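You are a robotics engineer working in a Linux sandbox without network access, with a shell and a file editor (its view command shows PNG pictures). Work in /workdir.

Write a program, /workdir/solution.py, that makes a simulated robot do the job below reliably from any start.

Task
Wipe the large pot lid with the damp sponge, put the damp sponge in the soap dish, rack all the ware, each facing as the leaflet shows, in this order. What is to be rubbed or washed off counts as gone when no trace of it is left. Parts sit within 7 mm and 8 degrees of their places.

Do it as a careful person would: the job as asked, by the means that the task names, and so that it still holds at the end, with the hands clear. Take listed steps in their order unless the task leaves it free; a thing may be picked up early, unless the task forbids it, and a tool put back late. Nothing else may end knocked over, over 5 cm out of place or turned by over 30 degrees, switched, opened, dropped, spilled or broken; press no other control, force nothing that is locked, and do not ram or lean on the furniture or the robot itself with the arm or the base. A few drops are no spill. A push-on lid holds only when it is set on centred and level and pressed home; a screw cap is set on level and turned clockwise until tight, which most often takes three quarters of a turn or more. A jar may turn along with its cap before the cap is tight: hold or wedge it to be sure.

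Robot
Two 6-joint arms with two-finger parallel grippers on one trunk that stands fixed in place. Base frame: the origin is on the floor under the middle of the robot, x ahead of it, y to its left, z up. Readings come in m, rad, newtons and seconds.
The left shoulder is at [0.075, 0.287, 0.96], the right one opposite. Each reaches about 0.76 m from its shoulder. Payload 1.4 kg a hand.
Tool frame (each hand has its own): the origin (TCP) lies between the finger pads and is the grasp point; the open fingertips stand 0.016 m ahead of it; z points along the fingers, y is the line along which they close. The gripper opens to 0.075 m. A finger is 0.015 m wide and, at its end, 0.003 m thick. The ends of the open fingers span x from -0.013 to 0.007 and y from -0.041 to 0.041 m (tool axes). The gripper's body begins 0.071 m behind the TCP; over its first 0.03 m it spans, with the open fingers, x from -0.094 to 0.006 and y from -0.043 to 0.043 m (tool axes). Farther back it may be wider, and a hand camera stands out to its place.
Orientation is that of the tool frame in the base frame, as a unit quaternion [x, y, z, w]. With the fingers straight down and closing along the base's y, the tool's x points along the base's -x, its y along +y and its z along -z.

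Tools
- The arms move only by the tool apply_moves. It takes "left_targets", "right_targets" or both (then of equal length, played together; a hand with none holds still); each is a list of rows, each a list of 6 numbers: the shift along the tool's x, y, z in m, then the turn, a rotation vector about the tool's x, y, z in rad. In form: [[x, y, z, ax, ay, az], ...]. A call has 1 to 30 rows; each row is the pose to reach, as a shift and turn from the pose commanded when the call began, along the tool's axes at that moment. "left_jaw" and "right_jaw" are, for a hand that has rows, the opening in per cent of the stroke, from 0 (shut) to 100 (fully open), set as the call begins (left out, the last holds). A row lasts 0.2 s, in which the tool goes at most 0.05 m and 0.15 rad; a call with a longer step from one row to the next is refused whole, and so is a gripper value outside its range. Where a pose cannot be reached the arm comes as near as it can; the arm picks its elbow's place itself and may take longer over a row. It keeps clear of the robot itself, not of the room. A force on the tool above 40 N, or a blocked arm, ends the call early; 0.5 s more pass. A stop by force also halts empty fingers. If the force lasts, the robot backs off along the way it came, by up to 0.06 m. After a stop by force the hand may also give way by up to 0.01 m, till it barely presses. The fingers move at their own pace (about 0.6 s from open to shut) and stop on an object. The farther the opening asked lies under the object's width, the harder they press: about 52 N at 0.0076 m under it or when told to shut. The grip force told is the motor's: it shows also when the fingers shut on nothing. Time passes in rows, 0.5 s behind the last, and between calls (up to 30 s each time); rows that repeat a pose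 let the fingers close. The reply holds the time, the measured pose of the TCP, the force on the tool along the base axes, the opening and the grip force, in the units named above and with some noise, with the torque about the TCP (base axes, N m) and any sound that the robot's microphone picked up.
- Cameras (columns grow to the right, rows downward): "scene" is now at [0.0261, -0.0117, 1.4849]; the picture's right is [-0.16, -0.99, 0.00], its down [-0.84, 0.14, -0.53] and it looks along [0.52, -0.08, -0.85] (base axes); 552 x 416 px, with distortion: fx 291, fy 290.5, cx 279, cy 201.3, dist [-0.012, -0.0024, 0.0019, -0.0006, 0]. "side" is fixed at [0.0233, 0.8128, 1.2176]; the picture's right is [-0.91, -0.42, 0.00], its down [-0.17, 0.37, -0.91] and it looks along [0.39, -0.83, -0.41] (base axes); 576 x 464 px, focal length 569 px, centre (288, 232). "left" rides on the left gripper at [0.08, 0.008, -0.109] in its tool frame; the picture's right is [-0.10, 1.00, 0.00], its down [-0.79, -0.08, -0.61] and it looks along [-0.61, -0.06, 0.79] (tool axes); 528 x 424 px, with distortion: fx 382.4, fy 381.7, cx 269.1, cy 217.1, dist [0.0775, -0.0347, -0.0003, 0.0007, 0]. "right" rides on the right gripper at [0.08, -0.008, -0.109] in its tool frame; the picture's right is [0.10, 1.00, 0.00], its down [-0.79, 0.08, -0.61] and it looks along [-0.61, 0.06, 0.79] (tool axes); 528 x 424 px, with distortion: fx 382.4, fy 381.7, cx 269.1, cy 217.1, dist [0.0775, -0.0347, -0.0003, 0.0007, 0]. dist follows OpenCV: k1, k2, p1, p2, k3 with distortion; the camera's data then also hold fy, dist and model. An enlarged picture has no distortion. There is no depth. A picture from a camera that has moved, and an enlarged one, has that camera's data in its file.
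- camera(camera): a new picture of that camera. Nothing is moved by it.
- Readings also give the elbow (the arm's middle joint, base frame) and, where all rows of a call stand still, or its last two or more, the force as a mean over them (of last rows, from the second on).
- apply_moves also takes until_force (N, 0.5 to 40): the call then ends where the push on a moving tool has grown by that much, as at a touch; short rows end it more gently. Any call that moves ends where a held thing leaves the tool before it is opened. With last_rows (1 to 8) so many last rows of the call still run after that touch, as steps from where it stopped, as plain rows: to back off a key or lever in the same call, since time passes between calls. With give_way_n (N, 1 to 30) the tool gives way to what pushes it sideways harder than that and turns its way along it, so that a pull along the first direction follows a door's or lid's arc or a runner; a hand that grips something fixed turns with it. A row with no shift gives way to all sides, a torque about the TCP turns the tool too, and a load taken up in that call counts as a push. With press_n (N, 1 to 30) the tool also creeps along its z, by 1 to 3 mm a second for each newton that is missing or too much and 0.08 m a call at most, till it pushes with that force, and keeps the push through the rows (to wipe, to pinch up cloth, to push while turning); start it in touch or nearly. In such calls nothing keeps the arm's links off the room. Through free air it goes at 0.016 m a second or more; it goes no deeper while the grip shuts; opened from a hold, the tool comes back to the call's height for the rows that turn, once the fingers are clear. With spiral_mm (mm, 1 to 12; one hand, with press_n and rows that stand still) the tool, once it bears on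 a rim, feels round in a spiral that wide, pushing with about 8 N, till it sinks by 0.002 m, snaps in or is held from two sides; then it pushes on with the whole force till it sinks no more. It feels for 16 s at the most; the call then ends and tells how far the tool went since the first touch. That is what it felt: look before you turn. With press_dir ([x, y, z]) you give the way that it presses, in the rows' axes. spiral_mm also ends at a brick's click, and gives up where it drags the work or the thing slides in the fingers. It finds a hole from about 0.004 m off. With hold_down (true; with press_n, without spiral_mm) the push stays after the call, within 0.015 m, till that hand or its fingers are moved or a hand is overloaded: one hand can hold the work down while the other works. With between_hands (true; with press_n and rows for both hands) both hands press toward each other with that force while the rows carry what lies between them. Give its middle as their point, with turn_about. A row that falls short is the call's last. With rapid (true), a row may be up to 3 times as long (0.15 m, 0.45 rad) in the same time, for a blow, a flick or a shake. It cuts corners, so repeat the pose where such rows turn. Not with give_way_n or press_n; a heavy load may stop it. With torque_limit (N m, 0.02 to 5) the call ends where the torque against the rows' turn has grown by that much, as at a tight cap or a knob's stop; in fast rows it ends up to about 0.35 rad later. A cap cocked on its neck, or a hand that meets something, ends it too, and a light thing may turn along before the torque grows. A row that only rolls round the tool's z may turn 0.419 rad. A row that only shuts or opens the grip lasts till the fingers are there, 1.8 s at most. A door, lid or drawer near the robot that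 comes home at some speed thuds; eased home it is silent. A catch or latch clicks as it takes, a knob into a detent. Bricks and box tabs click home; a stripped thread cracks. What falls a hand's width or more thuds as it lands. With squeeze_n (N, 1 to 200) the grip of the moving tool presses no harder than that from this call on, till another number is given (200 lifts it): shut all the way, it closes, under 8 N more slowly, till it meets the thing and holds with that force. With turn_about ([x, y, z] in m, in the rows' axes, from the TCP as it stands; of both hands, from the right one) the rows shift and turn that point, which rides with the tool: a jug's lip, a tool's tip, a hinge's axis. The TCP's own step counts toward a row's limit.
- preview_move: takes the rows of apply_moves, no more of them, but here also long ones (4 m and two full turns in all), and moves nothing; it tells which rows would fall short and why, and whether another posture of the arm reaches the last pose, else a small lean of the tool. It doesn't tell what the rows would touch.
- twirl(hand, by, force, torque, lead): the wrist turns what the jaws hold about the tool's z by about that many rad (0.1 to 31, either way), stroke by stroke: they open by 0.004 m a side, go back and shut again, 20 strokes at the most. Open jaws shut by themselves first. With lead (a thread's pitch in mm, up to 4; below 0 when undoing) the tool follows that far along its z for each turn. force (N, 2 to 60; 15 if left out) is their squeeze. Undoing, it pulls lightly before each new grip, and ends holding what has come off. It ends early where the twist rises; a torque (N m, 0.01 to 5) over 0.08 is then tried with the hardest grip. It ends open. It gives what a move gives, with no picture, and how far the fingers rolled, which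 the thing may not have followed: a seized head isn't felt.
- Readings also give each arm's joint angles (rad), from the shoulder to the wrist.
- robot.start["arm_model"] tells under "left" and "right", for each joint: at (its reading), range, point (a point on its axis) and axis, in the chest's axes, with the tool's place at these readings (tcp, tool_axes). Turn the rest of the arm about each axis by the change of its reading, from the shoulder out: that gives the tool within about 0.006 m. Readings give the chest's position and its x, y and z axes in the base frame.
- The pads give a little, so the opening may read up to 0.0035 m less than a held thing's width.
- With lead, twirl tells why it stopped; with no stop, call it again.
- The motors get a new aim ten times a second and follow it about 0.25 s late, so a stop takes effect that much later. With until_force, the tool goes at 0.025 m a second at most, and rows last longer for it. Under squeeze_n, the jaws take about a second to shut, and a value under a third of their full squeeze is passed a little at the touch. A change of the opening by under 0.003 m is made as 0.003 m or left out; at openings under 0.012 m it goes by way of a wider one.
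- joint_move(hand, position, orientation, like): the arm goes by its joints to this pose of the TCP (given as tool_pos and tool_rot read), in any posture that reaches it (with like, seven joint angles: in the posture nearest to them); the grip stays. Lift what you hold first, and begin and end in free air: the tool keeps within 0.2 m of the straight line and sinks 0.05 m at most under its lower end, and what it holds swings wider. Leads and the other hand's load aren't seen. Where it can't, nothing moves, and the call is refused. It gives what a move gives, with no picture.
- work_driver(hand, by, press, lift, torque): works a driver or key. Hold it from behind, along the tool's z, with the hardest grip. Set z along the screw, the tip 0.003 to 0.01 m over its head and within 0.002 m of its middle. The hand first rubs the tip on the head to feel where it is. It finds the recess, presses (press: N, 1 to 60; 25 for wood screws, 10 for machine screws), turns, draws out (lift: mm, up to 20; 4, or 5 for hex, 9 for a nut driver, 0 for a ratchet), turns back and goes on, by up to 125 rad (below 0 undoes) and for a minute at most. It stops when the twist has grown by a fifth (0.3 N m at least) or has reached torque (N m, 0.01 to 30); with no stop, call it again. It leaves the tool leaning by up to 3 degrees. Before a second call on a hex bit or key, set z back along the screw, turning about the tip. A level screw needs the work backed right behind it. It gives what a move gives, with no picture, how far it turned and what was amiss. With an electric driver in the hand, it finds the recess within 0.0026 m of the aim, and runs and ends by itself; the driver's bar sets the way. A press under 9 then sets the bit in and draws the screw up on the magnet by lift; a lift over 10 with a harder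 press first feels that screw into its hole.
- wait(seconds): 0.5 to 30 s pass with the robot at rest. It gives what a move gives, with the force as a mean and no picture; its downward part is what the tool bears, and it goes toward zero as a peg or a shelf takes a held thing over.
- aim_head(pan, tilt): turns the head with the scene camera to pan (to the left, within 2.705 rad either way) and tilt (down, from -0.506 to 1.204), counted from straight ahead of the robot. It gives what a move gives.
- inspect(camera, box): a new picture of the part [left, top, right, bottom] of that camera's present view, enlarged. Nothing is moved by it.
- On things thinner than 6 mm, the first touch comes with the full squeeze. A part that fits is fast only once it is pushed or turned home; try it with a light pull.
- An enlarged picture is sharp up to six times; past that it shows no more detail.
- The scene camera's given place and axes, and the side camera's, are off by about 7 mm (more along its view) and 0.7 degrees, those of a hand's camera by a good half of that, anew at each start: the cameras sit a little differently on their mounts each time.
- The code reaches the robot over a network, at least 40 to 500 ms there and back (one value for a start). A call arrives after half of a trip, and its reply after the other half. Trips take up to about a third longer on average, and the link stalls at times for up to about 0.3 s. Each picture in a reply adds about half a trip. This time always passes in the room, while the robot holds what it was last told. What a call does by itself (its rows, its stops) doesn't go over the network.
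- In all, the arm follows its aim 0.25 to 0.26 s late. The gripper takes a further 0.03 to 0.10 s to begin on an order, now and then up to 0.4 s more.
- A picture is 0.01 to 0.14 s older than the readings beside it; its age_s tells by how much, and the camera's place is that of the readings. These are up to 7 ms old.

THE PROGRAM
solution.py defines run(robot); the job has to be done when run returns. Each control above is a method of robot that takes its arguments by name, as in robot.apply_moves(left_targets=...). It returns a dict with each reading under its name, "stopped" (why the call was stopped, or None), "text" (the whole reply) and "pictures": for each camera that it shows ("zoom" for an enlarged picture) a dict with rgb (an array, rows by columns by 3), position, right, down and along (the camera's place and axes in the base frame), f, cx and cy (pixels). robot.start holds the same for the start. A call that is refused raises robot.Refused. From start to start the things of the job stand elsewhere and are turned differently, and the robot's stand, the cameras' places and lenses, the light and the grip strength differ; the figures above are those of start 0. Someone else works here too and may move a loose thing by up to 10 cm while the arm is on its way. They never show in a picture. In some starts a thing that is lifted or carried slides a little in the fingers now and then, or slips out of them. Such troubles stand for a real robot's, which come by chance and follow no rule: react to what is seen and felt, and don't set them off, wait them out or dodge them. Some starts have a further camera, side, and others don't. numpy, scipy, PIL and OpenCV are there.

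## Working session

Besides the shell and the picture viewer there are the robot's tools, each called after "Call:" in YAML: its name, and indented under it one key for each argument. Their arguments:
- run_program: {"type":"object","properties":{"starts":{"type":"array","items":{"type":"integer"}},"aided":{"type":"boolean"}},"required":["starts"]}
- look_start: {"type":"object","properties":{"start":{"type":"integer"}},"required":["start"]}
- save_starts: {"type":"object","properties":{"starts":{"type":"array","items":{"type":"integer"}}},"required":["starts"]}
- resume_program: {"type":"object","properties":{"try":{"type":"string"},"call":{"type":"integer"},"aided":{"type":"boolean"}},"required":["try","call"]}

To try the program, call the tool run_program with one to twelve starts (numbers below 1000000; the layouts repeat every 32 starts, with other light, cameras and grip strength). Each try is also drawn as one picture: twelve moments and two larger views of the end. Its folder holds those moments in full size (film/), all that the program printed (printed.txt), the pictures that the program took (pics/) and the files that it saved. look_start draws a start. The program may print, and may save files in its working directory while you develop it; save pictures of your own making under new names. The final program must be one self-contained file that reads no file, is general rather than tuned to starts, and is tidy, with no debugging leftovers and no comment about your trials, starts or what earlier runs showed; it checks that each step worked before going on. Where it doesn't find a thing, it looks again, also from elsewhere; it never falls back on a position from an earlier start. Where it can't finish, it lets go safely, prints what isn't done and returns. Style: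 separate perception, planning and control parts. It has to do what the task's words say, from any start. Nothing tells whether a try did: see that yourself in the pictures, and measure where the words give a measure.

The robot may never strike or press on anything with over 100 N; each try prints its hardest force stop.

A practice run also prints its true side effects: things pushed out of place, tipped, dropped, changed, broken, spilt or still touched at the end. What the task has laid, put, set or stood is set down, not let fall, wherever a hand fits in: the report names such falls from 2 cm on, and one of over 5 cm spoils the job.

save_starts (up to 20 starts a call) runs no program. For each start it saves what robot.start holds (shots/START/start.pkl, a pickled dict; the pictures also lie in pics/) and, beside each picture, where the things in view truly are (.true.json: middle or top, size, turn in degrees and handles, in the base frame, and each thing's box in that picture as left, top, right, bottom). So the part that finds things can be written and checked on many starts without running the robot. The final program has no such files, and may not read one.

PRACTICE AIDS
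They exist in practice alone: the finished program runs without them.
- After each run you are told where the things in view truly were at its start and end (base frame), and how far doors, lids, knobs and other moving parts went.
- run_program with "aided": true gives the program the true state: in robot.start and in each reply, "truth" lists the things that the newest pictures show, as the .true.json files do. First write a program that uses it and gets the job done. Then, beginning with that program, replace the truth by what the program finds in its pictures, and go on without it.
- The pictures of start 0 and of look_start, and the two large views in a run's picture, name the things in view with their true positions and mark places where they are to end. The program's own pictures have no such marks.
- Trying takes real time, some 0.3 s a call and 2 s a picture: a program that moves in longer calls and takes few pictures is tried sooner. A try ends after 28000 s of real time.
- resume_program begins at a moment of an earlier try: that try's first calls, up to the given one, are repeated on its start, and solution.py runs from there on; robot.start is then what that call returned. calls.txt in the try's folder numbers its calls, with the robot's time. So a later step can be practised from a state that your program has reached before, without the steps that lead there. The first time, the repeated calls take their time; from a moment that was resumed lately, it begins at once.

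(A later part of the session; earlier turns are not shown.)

View /workdir/pics/m.png

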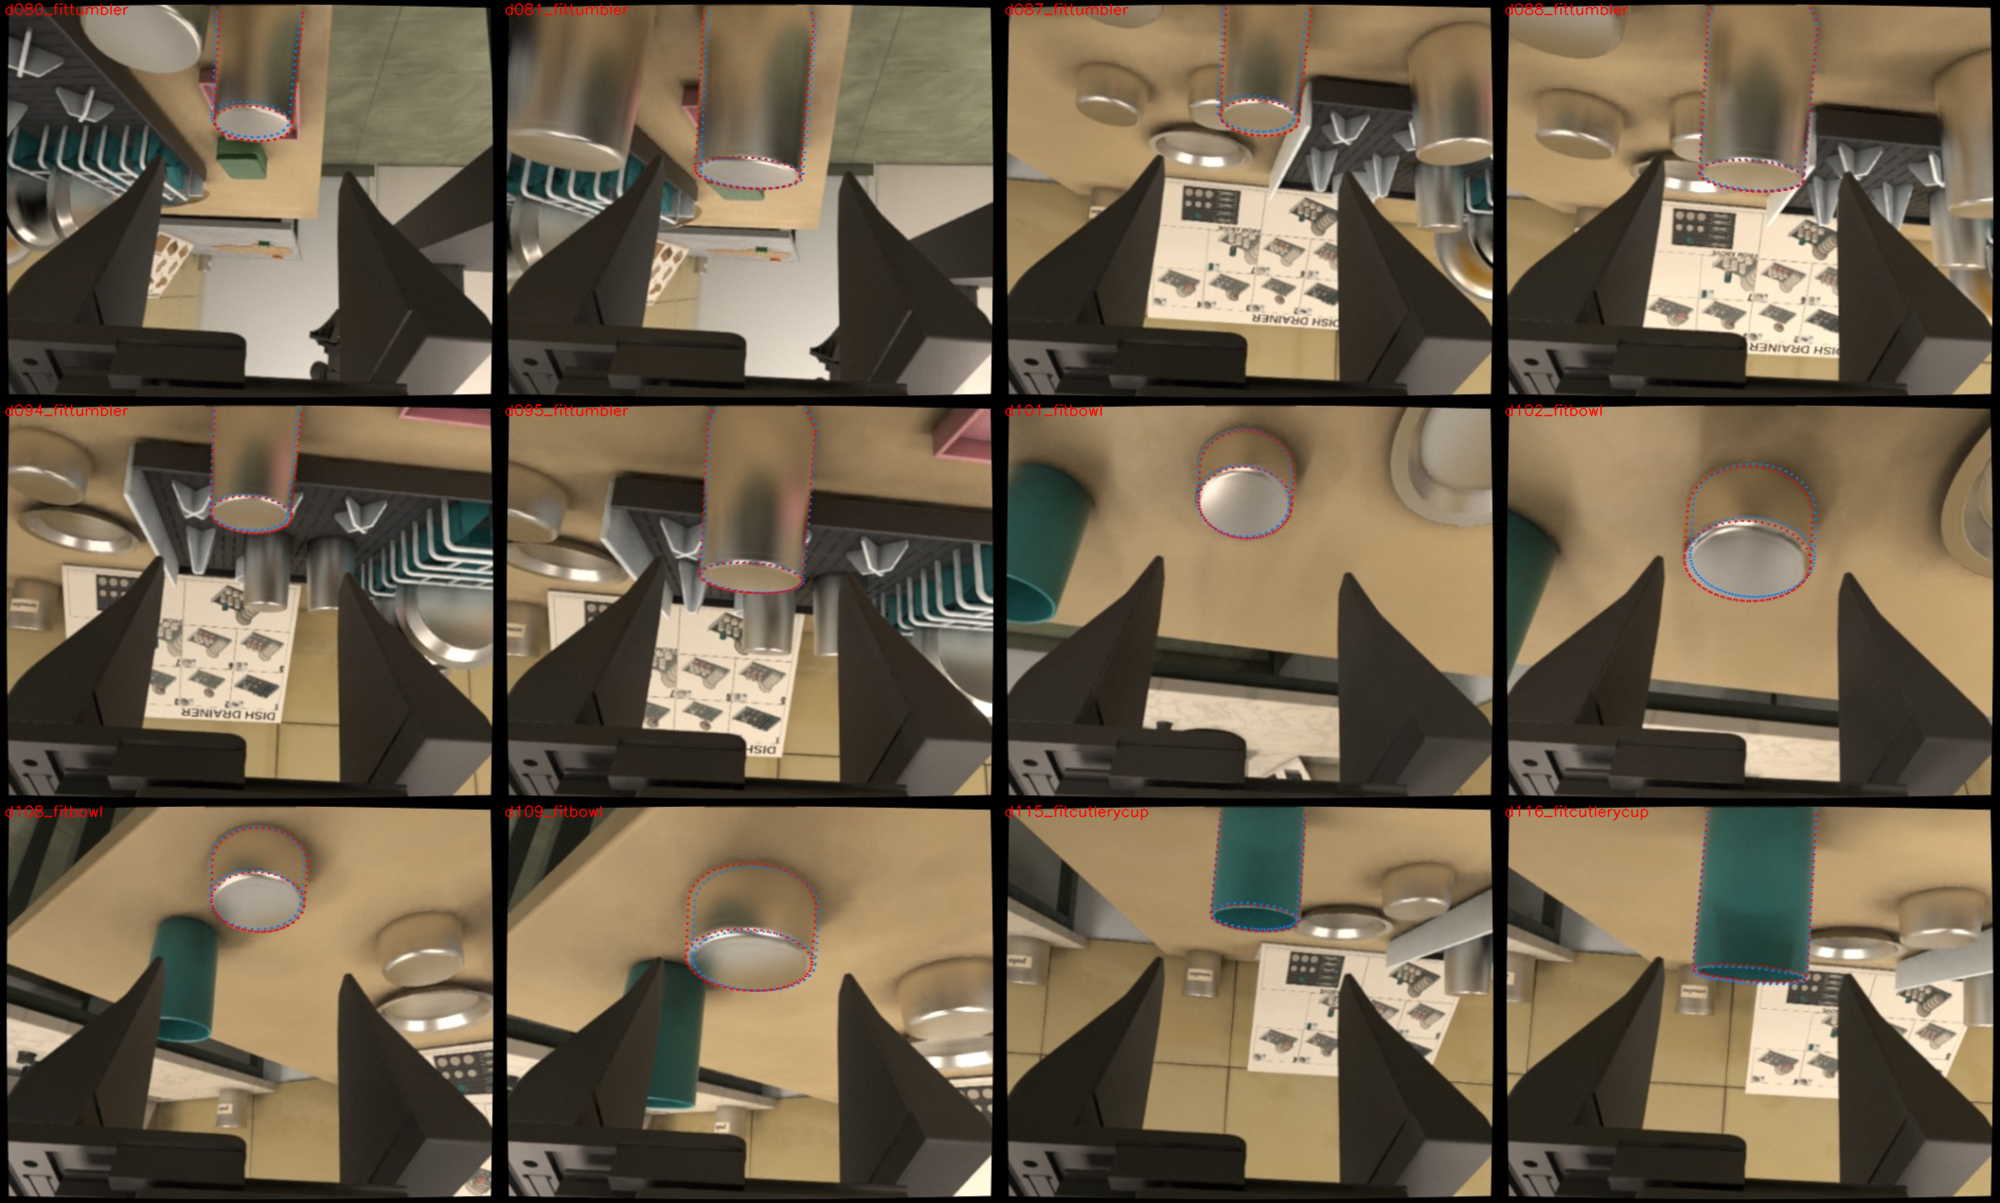

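```bash
cd /workdir && ls && wc -l src/*.py && cat build.sh && cat src/00_geometry.py src/10_models.py
```

```text
__pycache__
build.sh
dev
m.sh
pics
runs
shots
solution.py
src
start0
  149 src/00_geometry.py
  215 src/10_models.py
  285 src/20_camera.py
  162 src/30_things.py
  128 src/40_kinematics.py
  130 src/50_planning.py
  112 src/60_grasps.py
  224 src/65_strategy.py
  114 src/70_control.py
  113 src/80_workplace.py
  158 src/85_steps.py
  179 src/90_job.py
 1969 total
#!/bin/bash
# build.sh [experiment.py] : joins src/*.py into solution.py; with an experiment the TRACE lines stay in
cd /workdir; cat src/*.py | grep -v '^ *TRACE(' > dev/sol.py; cp dev/sol.py solution.py
if [ -n "$1" ]; then cat src/*.py dev/debug.py "$1" > solution.py; fi
python3 -m py_compile solution.py
"""Wipe the large pot lid, put the sponge in the soap dish and load the dish drainer.

Parts: geometry, models of the things, perception, kinematics and calibration,
planning, control, and the job itself.  The world frame is the robot's base frame
as the scene camera sees it, lowered so that the table top is z = 0.
"""
from dataclasses import dataclass, replace
from functools import cached_property

import cv2
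import numpy as np
from scipy.spatial.transform import Rotation

# ======================================================================================
# Geometry
# ======================================================================================

X, Y, Z = np.eye(3)
HANDS = ("left", "right")


class Trouble(Exception):
    """A step did not work out as planned."""


def pose(rotation=None, position=(0.0, 0.0, 0.0)):
    """Homogeneous transforms; both arguments may be stacks."""
    rotation = np.eye(3) if rotation is None else np.asarray(rotation, float)
    position = np.asarray(position, float)
    out = np.zeros(np.broadcast_shapes(rotation.shape[:-2], position.shape[:-1]) + (4, 4))
    out[..., :3, :3], out[..., :3, 3], out[..., 3, 3] = rotation, position, 1.0
    return out


def shift(x, y, z):
    return pose(None, np.stack(np.broadcast_arrays(x, y, z), -1))


def matrix(rotvec):
    rotvec = np.asarray(rotvec, float)
    return Rotation.from_rotvec(rotvec.reshape(-1, 3)).as_matrix().reshape(rotvec.shape + (3,))


def rotvec(rotation):
    return Rotation.from_matrix(rotation.reshape(-1, 3, 3)).as_rotvec().reshape(rotation.shape[:-1])


def spin(axis, angle):
    return pose(matrix(np.multiply.outer(angle, axis)))


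def inverse(T):
    back = np.swapaxes(T[..., :3, :3], -1, -2)
    return pose(back, -(back @ T[..., :3, 3:])[..., 0])


def carried(T, points):
    """The points (n, 3) moved by each of the transforms."""
    return np.asarray(points) @ np.swapaxes(T[..., :3, :3], -1, -2) + T[..., None, :3, 3]


def nudged(T, step):
    """T shifted by step[:3] and turned about its own origin by step[3:], in the outer axes."""
    step = np.asarray(step, float)
    return pose(matrix(step[..., 3:]) @ T[..., :3, :3], T[..., :3, 3] + step[..., :3])


def gap(A, B):
    """The step that nudges B onto A."""
    turn = rotvec(A[..., :3, :3] @ np.swapaxes(B[..., :3, :3], -1, -2))
    return np.concatenate([A[..., :3, 3] - B[..., :3, 3], turn], -1)


def between(A, B, count):
    """Poses on the straight way from A (left out) to B."""
    return nudged(A, np.multiply.outer(np.arange(1, count + 1) / count, gap(B, A)))


def norm(v):
    return np.linalg.norm(v, axis=-1)


def heading(T):
    return np.arctan2(T[..., 1, 0], T[..., 0, 0])


def angle_between(a, b):
    return np.arccos(np.clip((a * b).sum(-1) / (norm(a) * norm(b)), -1.0, 1.0))


def degrees(first, last, step):
    return np.radians(np.arange(first, last + 1e-6, step))


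def tool_pose(position, yaw=0.0, lean=0.0, roll=0.0):
    """Fingers down, then leaning by `lean` toward the heading `yaw`, rolled about themselves."""
    down = pose(np.diag([-1.0, 1.0, -1.0]))
    return pose(None, position) @ spin(Z, yaw) @ spin(-Y, lean) @ down @ spin(Z, roll)


def corners(xs, ys, zs):
    return np.array([[x, y, z] for x in xs for y in ys for z in zs], float)


def circle(radius, z=0.0, count=32, centre=(0.0, 0.0)):
    a = np.arange(count) * 2 * np.pi / count
    return np.c_[centre[0] + radius * np.cos(a), centre[1] + radius * np.sin(a), np.full(count, z)]


def rod(a, b, radius):
    a, b = np.array(a, float), np.array(b, float)
    u = np.cross(b - a, [0.3, 0.5, 0.8])
    v = np.cross(b - a, u)
    ring = circle(radius, 0.0, 12)[:, :2] @ np.array([u / norm(u), v / norm(v)])
    return np.vstack([a + ring, b + ring])


@dataclass
class Solid:
    """A box (three half sizes) or a cylinder about z (radius, half height) at a pose."""
    at: np.ndarray
    half: tuple

    def moved(self, T):
        return Solid(T @ self.at, self.half)

    def distance(self, points):
        p = (points - self.at[:3, 3]) @ self.at[:3, :3]
        if len(self.half) == 2:
            p = np.stack([np.hypot(p[..., 0], p[..., 1]), p[..., 2]], -1)
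        d = np.abs(p) - self.half
        return norm(np.maximum(d, 0.0)) + np.minimum(d.max(-1), 0.0)

    def hull(self):
        h = self.half
        if len(h) == 2:
            return carried(self.at, np.vstack([circle(h[0], -h[1], 24), circle(h[0], h[1], 24)]))
        return carried(self.at, corners((-h[0], h[0]), (-h[1], h[1]), (-h[2], h[2])))


def block(xs, ys, zs):
    spans = np.array([xs, ys, zs], float)
    return Solid(pose(None, spans.mean(1)), tuple(np.abs(spans[:, 1] - spans[:, 0]) / 2))


def drum(radius, low, high, centre=(0.0, 0.0)):
    return Solid(shift(centre[0], centre[1], (low + high) / 2), (radius, (high - low) / 2))


# ======================================================================================
# Models: the drainer, the ware and the hand (m)
# ======================================================================================

# The drainer's frame: origin on the table under its middle, x toward the large lid's slot,
# y toward the wire slots.
TRAY_X, TRAY_Y, TRAY_FLOOR, TRAY_WALL = 0.139, 0.222, 0.0153, 0.0472
SLOT_Y, WIRE_Z, WIRE_RADIUS = 0.121, 0.0629, 0.0021
SLOTS = ((0.1251, 0.1015, 0.093), (0.0641, 0.0384, 0.078), (-0.0011, -0.0247, 0.078),
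         (-0.0513, -0.0749, 0.078), (-0.1015, -0.1251, 0.078))  # rear wire, front wire, half length
PEG_YS = (-0.0209, -0.0981, -0.1753)
TALL_PEG, SHORT_PEG = (0.0, 0.022, 0.0071, 0.0653), (-0.0925, 0.0255, 0.012, 0.0374)  # x, foot, tip, top
RING_AT, RING_RADIUS, RING_TOP = (0.0922, -0.0981), 0.0336, 0.0444


def drainer_white_parts():
    """The drainer's white pieces, each as the corners of a convex body."""
    parts = []
    for k, (rear, front, half) in enumerate(SLOTS):
        for side in (-1, 1):
            bend = [(0.0, WIRE_Z), (half - 0.007, WIRE_Z), (half - 0.002, WIRE_Z - 0.002),
                    (half, WIRE_Z - 0.007), (half, TRAY_FLOOR)]
            for x in (rear, front):
                way = [(x, SLOT_Y + side * y, z) for y, z in bend]
                parts += [rod(a, b, WIRE_RADIUS) for a, b in zip(way, way[1:])]
            if k + 1 < len(SLOTS):
                for y in (SLOT_Y + side * 0.016, SLOT_Y + side * 0.048):
                    parts.append(rod((front, y, WIRE_Z), (SLOTS[k + 1][0], y, WIRE_Z), WIRE_RADIUS))
    for x, foot, tip, top in (TALL_PEG, SHORT_PEG):
        fin = np.vstack([corners((-foot, foot), (-0.0014, 0.0014), (TRAY_FLOOR, TRAY_FLOOR + 0.0045)),
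                         corners((-tip, tip), (-0.0014, 0.0014), (top,))])
        parts += [carried(shift(x, y, 0.0) @ spin(Z, a), fin) for y in PEG_YS for a in (-np.pi / 4, np.pi / 4)]
    parts.append(np.vstack([circle(RING_RADIUS, z, 32, RING_AT) for z in (TRAY_FLOOR, RING_TOP)]))
    parts += [corners((0.0, x), (y, y - np.sign(y) * 0.003), (TRAY_FLOOR, TRAY_WALL))
              for x in (-TRAY_X, TRAY_X) for y in (-TRAY_Y, TRAY_Y)]
    return parts


SKIM = 0.008  # floors count as this much lower, because fingertips are meant to come close to them
DRAINER_WHITE = drainer_white_parts()
DRAINER_DARK = [corners((x, x + 2 * TRAY_X / 3), (y, y + TRAY_Y / 2), (TRAY_FLOOR,))
                for x in np.arange(3) * 2 * TRAY_X / 3 - TRAY_X for y in np.arange(4) * TRAY_Y / 2 - TRAY_Y]
DRAINER_SOLIDS = (
    [block((-TRAY_X, TRAY_X), (-TRAY_Y, TRAY_Y), (0.0, TRAY_FLOOR - SKIM)),
     block((-0.127, 0.127), (SLOT_Y - 0.08, SLOT_Y + 0.08), (0.0, WIRE_Z + WIRE_RADIUS)),
     block((0.099, 0.127), (SLOT_Y - 0.095, SLOT_Y + 0.095), (0.0, WIRE_Z + WIRE_RADIUS)),
     drum(RING_RADIUS, 0.0, RING_TOP, RING_AT)]
    + [block((s * TRAY_X, s * (TRAY_X - 0.003)), (-TRAY_Y, TRAY_Y), (0.0, 0.025)) for s in (-1, 1)]
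    + [block((-TRAY_X, TRAY_X), (s * TRAY_Y, s * (TRAY_Y - 0.003)), (0.0, TRAY_WALL)) for s in (-1, 1)]
    + [drum((foot + 2 * tip) / 3, 0.0, top, (x, y)) for x, foot, tip, top in (TALL_PEG, SHORT_PEG) for y in PEG_YS])

KNOB_RADIUS, KNOB_LOW, KNOB_TOP = 0.015, 0.025, 0.037
PLATE_RADIUS, PLATE_HEIGHT, FLANGE_Z = 0.0697, 0.015, 0.0137
DOME_RADIUS, DOME_TOP = 0.205, 0.0157
SPONGE_SIZE, DISH_SIZE, DISH_FLOOR = (0.085, 0.0555, 0.028), (0.119, 0.085, 0.016), 0.002


@dataclass(eq=False)
class Kind:
    """A sort of thing; its frame is on the table under its middle, as it lies at the start.

    solids: its bulk.  parts: convex bodies that give its outline.  lines: closed edges
    that show within the outline from above.  tint: the name of its colour, at the height `height`.
    """
    name: str
    count: int
    radius: float
    height: float
    tint: str
    solids: list
    parts: list
    lines: list
    round: bool = True


def turned(*profile):
    return np.vstack([circle(radius, z, 48) for radius, z in profile])


def oblong(x, y, z, corner):
    ring = circle(corner, z, 16)
    return ring + np.sign(circle(1.0, 0.0, 16) @ matrix(0.01 * Z).T) * [x / 2 - corner, y / 2 - corner, 0.0]


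def lid_kind(name, radius):
    solids = [drum(radius, 0.0, 0.003), drum(radius - 0.015, 0.0, 0.01), drum(radius * 0.55, 0.0, 0.015),
              drum(KNOB_RADIUS, 0.0, KNOB_TOP)]
    parts = [turned((radius, 0.0012)), turned((radius - 0.008, 0.0012), (0.55 * radius, 0.011), (0.015, 0.0155)),
             turned((KNOB_RADIUS, KNOB_LOW), (KNOB_RADIUS, KNOB_TOP))]
    return Kind(name, 1, radius, KNOB_TOP, "black", solids, parts, [turned((radius - 0.008, 0.0012))])


def cup_kind(name, count, foot, top, height, tint):
    solids = [drum(foot, 0.0, height / 2), drum((foot + 2 * top) / 3, 0.0, height)]
    return Kind(name, count, max(foot, top), height, tint, solids, [turned((foot, 0.0), (top, height))], [turned((top, height))])


def box_kind(name, size, corner, tint, hollow=False):
    x, y, z = size
    solids = [block((-x / 2, x / 2), (-y / 2, y / 2), (0.0, DISH_FLOOR if hollow else z))]
    for s in (-1, 1) if hollow else ():
        solids += [block((s * x / 2, s * (x / 2 - 0.002)), (-y / 2, y / 2), (0.0, z)),
                   block((-x / 2, x / 2), (s * y / 2, s * (y / 2 - 0.002)), (0.0, z))]
    return Kind(name, 1, np.hypot(x, y) / 2, z, tint, solids,
                [np.vstack([oblong(x, y, 0.0, corner), oblong(x, y, z, corner)])], [oblong(x, y, z, corner)], False)


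LARGE_LID, SMALL_LID = lid_kind("large lid", 0.085), lid_kind("small lid", 0.07)
PLATE = Kind("plate", 3, PLATE_RADIUS, PLATE_HEIGHT, "any",
             [drum(0.055, 0.0, PLATE_HEIGHT), drum(PLATE_RADIUS, 0.01, PLATE_HEIGHT)],
             [turned((PLATE_RADIUS, 0.0147), (0.061, 0.0125)), turned((0.0505, 0.0), (0.061, 0.0125))],
             [turned((0.0607, 0.0131)), turned((0.0503, 0.0013))])
TUMBLER = cup_kind("tumbler", 3, 0.028, 0.0243, 0.08, "steel")
BOWL = cup_kind("bowl", 3, 0.031, 0.0287, 0.0305, "steel")
CADDY = cup_kind("cutlery cup", 1, 0.0265, 0.0275, 0.09, "teal")
SPONGE = box_kind("sponge", SPONGE_SIZE, 0.009, "green")
DISH = box_kind("soap dish", DISH_SIZE, 0.001, "pink or green", hollow=True)
KINDS = (SPONGE, DISH, LARGE_LID, SMALL_LID, PLATE, TUMBLER, BOWL, CADDY)


@dataclass(eq=False)
class Thing:
    """A thing and its pose in the world; `seat` is the final place that it has been put in."""
    kind: Kind
    at: np.ndarray
    seat: "Seat" = None

    @property
    def solids(self):
        return [solid.moved(self.at) for solid in self.kind.solids]

    @property
    def parts(self):
        return [carried(self.at, part) for part in self.kind.parts]


@dataclass(eq=False)
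class Seat:
    """A pose that a thing is to take; `ridge` is the height of what surrounds it or goes into it there.

    host: the loose thing that bears it there.  racked: whether the drainer does.
    """
    kind: Kind
    at: np.ndarray
    ridge: float = 0.0
    any_way_round: bool = True
    host: Thing = None
    racked: bool = False


def seats_in(drainer):
    """Where the leaflet wants the ware, in its order."""
    slots = [shift(rear - 0.0045, SLOT_Y, 0.089 if k else 0.1035) for k, (rear, _, _) in enumerate(SLOTS)]
    places = ([(kind, slot @ spin(-Y, np.pi / 2), WIRE_Z) for kind, slot in zip((LARGE_LID, SMALL_LID), slots)]
              + [(PLATE, slot @ spin(Y, np.pi / 2) @ shift(0.0, 0.0, -FLANGE_Z), WIRE_Z) for slot in slots[2:]]
              + [(kind, shift(x, y, TRAY_FLOOR), top)
                 for kind, (x, _, _, top) in ((TUMBLER, TALL_PEG), (BOWL, SHORT_PEG)) for y in PEG_YS]
              + [(CADDY, shift(*RING_AT, TRAY_FLOOR), RING_TOP)])
    return [Seat(kind, drainer @ at, ridge, racked=True) for kind, at, ridge in places]


def seat_in_dish(dish):
    return Seat(SPONGE, dish.at @ shift(0.0, 0.0, DISH_FLOOR), dish.kind.height, host=dish)


def lies_in(sponge, dish):
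    outline_ = carried(inverse(dish.at) @ sponge.at, sponge.kind.lines[0])
    return bool((np.abs(outline_[:, :2]) < np.array(DISH_SIZE[:2]) / 2).all())


def sponge_on_dome(angles, slope):
    """Poses of the sponge, in the large lid's frame, that lie on the dome with one end toward the knob."""
    return (shift(0.0, 0.0, DOME_TOP - DOME_RADIUS) @ spin(Z, angles) @ spin(Y, slope)
            @ shift(0.064 - DOME_RADIUS * slope, 0.0, DOME_RADIUS) @ spin(Z, np.pi))


def seat_on_dome(lid, facing):
    """The sponge at rest on the large lid and the table, on the side of the heading `facing`."""
    return Seat(SPONGE, pose(None, lid.at[:3, 3]) @ sponge_on_dome(facing, np.radians(10)), KNOB_TOP, host=lid)


STROKE, FINGER_TIP = 0.075, 0.016
FINGER_SECTIONS = ((0.016, -0.006, 0.003), (0.008, -0.012, 0.0042), (0.0, -0.018, 0.0055), (-0.016, -0.031, 0.008),
                   (-0.026, -0.05, 0.013), (-0.036, -0.068, 0.018), (-0.048, -0.095, 0.022),
                   (-0.06, -0.095, 0.024), (-0.072, -0.095, 0.024))  # z, x of the slanted edge, thickness


def fingertip_parts(opening):
    """The last 32 mm of both fingers, as the hand's camera sees them."""
    h = opening / 2
    return [np.array([[0.0054, s * h, 0.016], [-0.0056, s * h, 0.016], [-0.0292, s * h, -0.016], [0.007, s * h, -0.016],
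                      [0.0054, s * (h + 0.0029), 0.017], [0.007, s * (h + 0.0079), -0.016]]) for s in (-1, 1)]


def hand_parts(opening):
    """Convex pieces of the fingers and the palm."""
    parts = [corners((-0.096, 0.006), (-0.043, 0.043), (-0.058, -0.09))]
    for s in (-1, 1):
        slabs = [corners((x, 0.007), (s * opening / 2, s * (opening / 2 + t)), (z,)) for z, x, t in FINGER_SECTIONS]
        parts += [np.vstack(slabs[:4]), np.vstack(slabs[3:])]
    return parts


def hand_points(opening):
    """Points on the surface of the hand with its camera, in the tool frame."""
    points = [corners(np.linspace(x, 0.007, 2 + int((0.007 - x) / 0.02)), (s * opening / 2, s * (opening / 2 + t)), (z,))
              for z, x, t in FINGER_SECTIONS for s in (-1, 1)]
    points.append(corners(np.linspace(-0.096, 0.005, 5), np.linspace(-0.043, 0.043, 5), (-0.061, -0.09)))
    points += [circle(0.031, z, 8, (-0.045, 0.0)) for z in (-0.11, -0.135, -0.16, -0.18, -0.2)]
    points.append(corners(np.linspace(0.0, 0.075, 6), (0.0,), (-0.118, -0.128)))
    points.append(corners((0.071, 0.105), (-0.021, 0.0, 0.021), (-0.121,)))
    points.append(corners((0.088,), (-0.021, 0.0, 0.021), (-0.104, -0.138)))
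    return np.vstack(points + [corners((-0.096,), (-0.022, 0.022), (-0.112,))])
```

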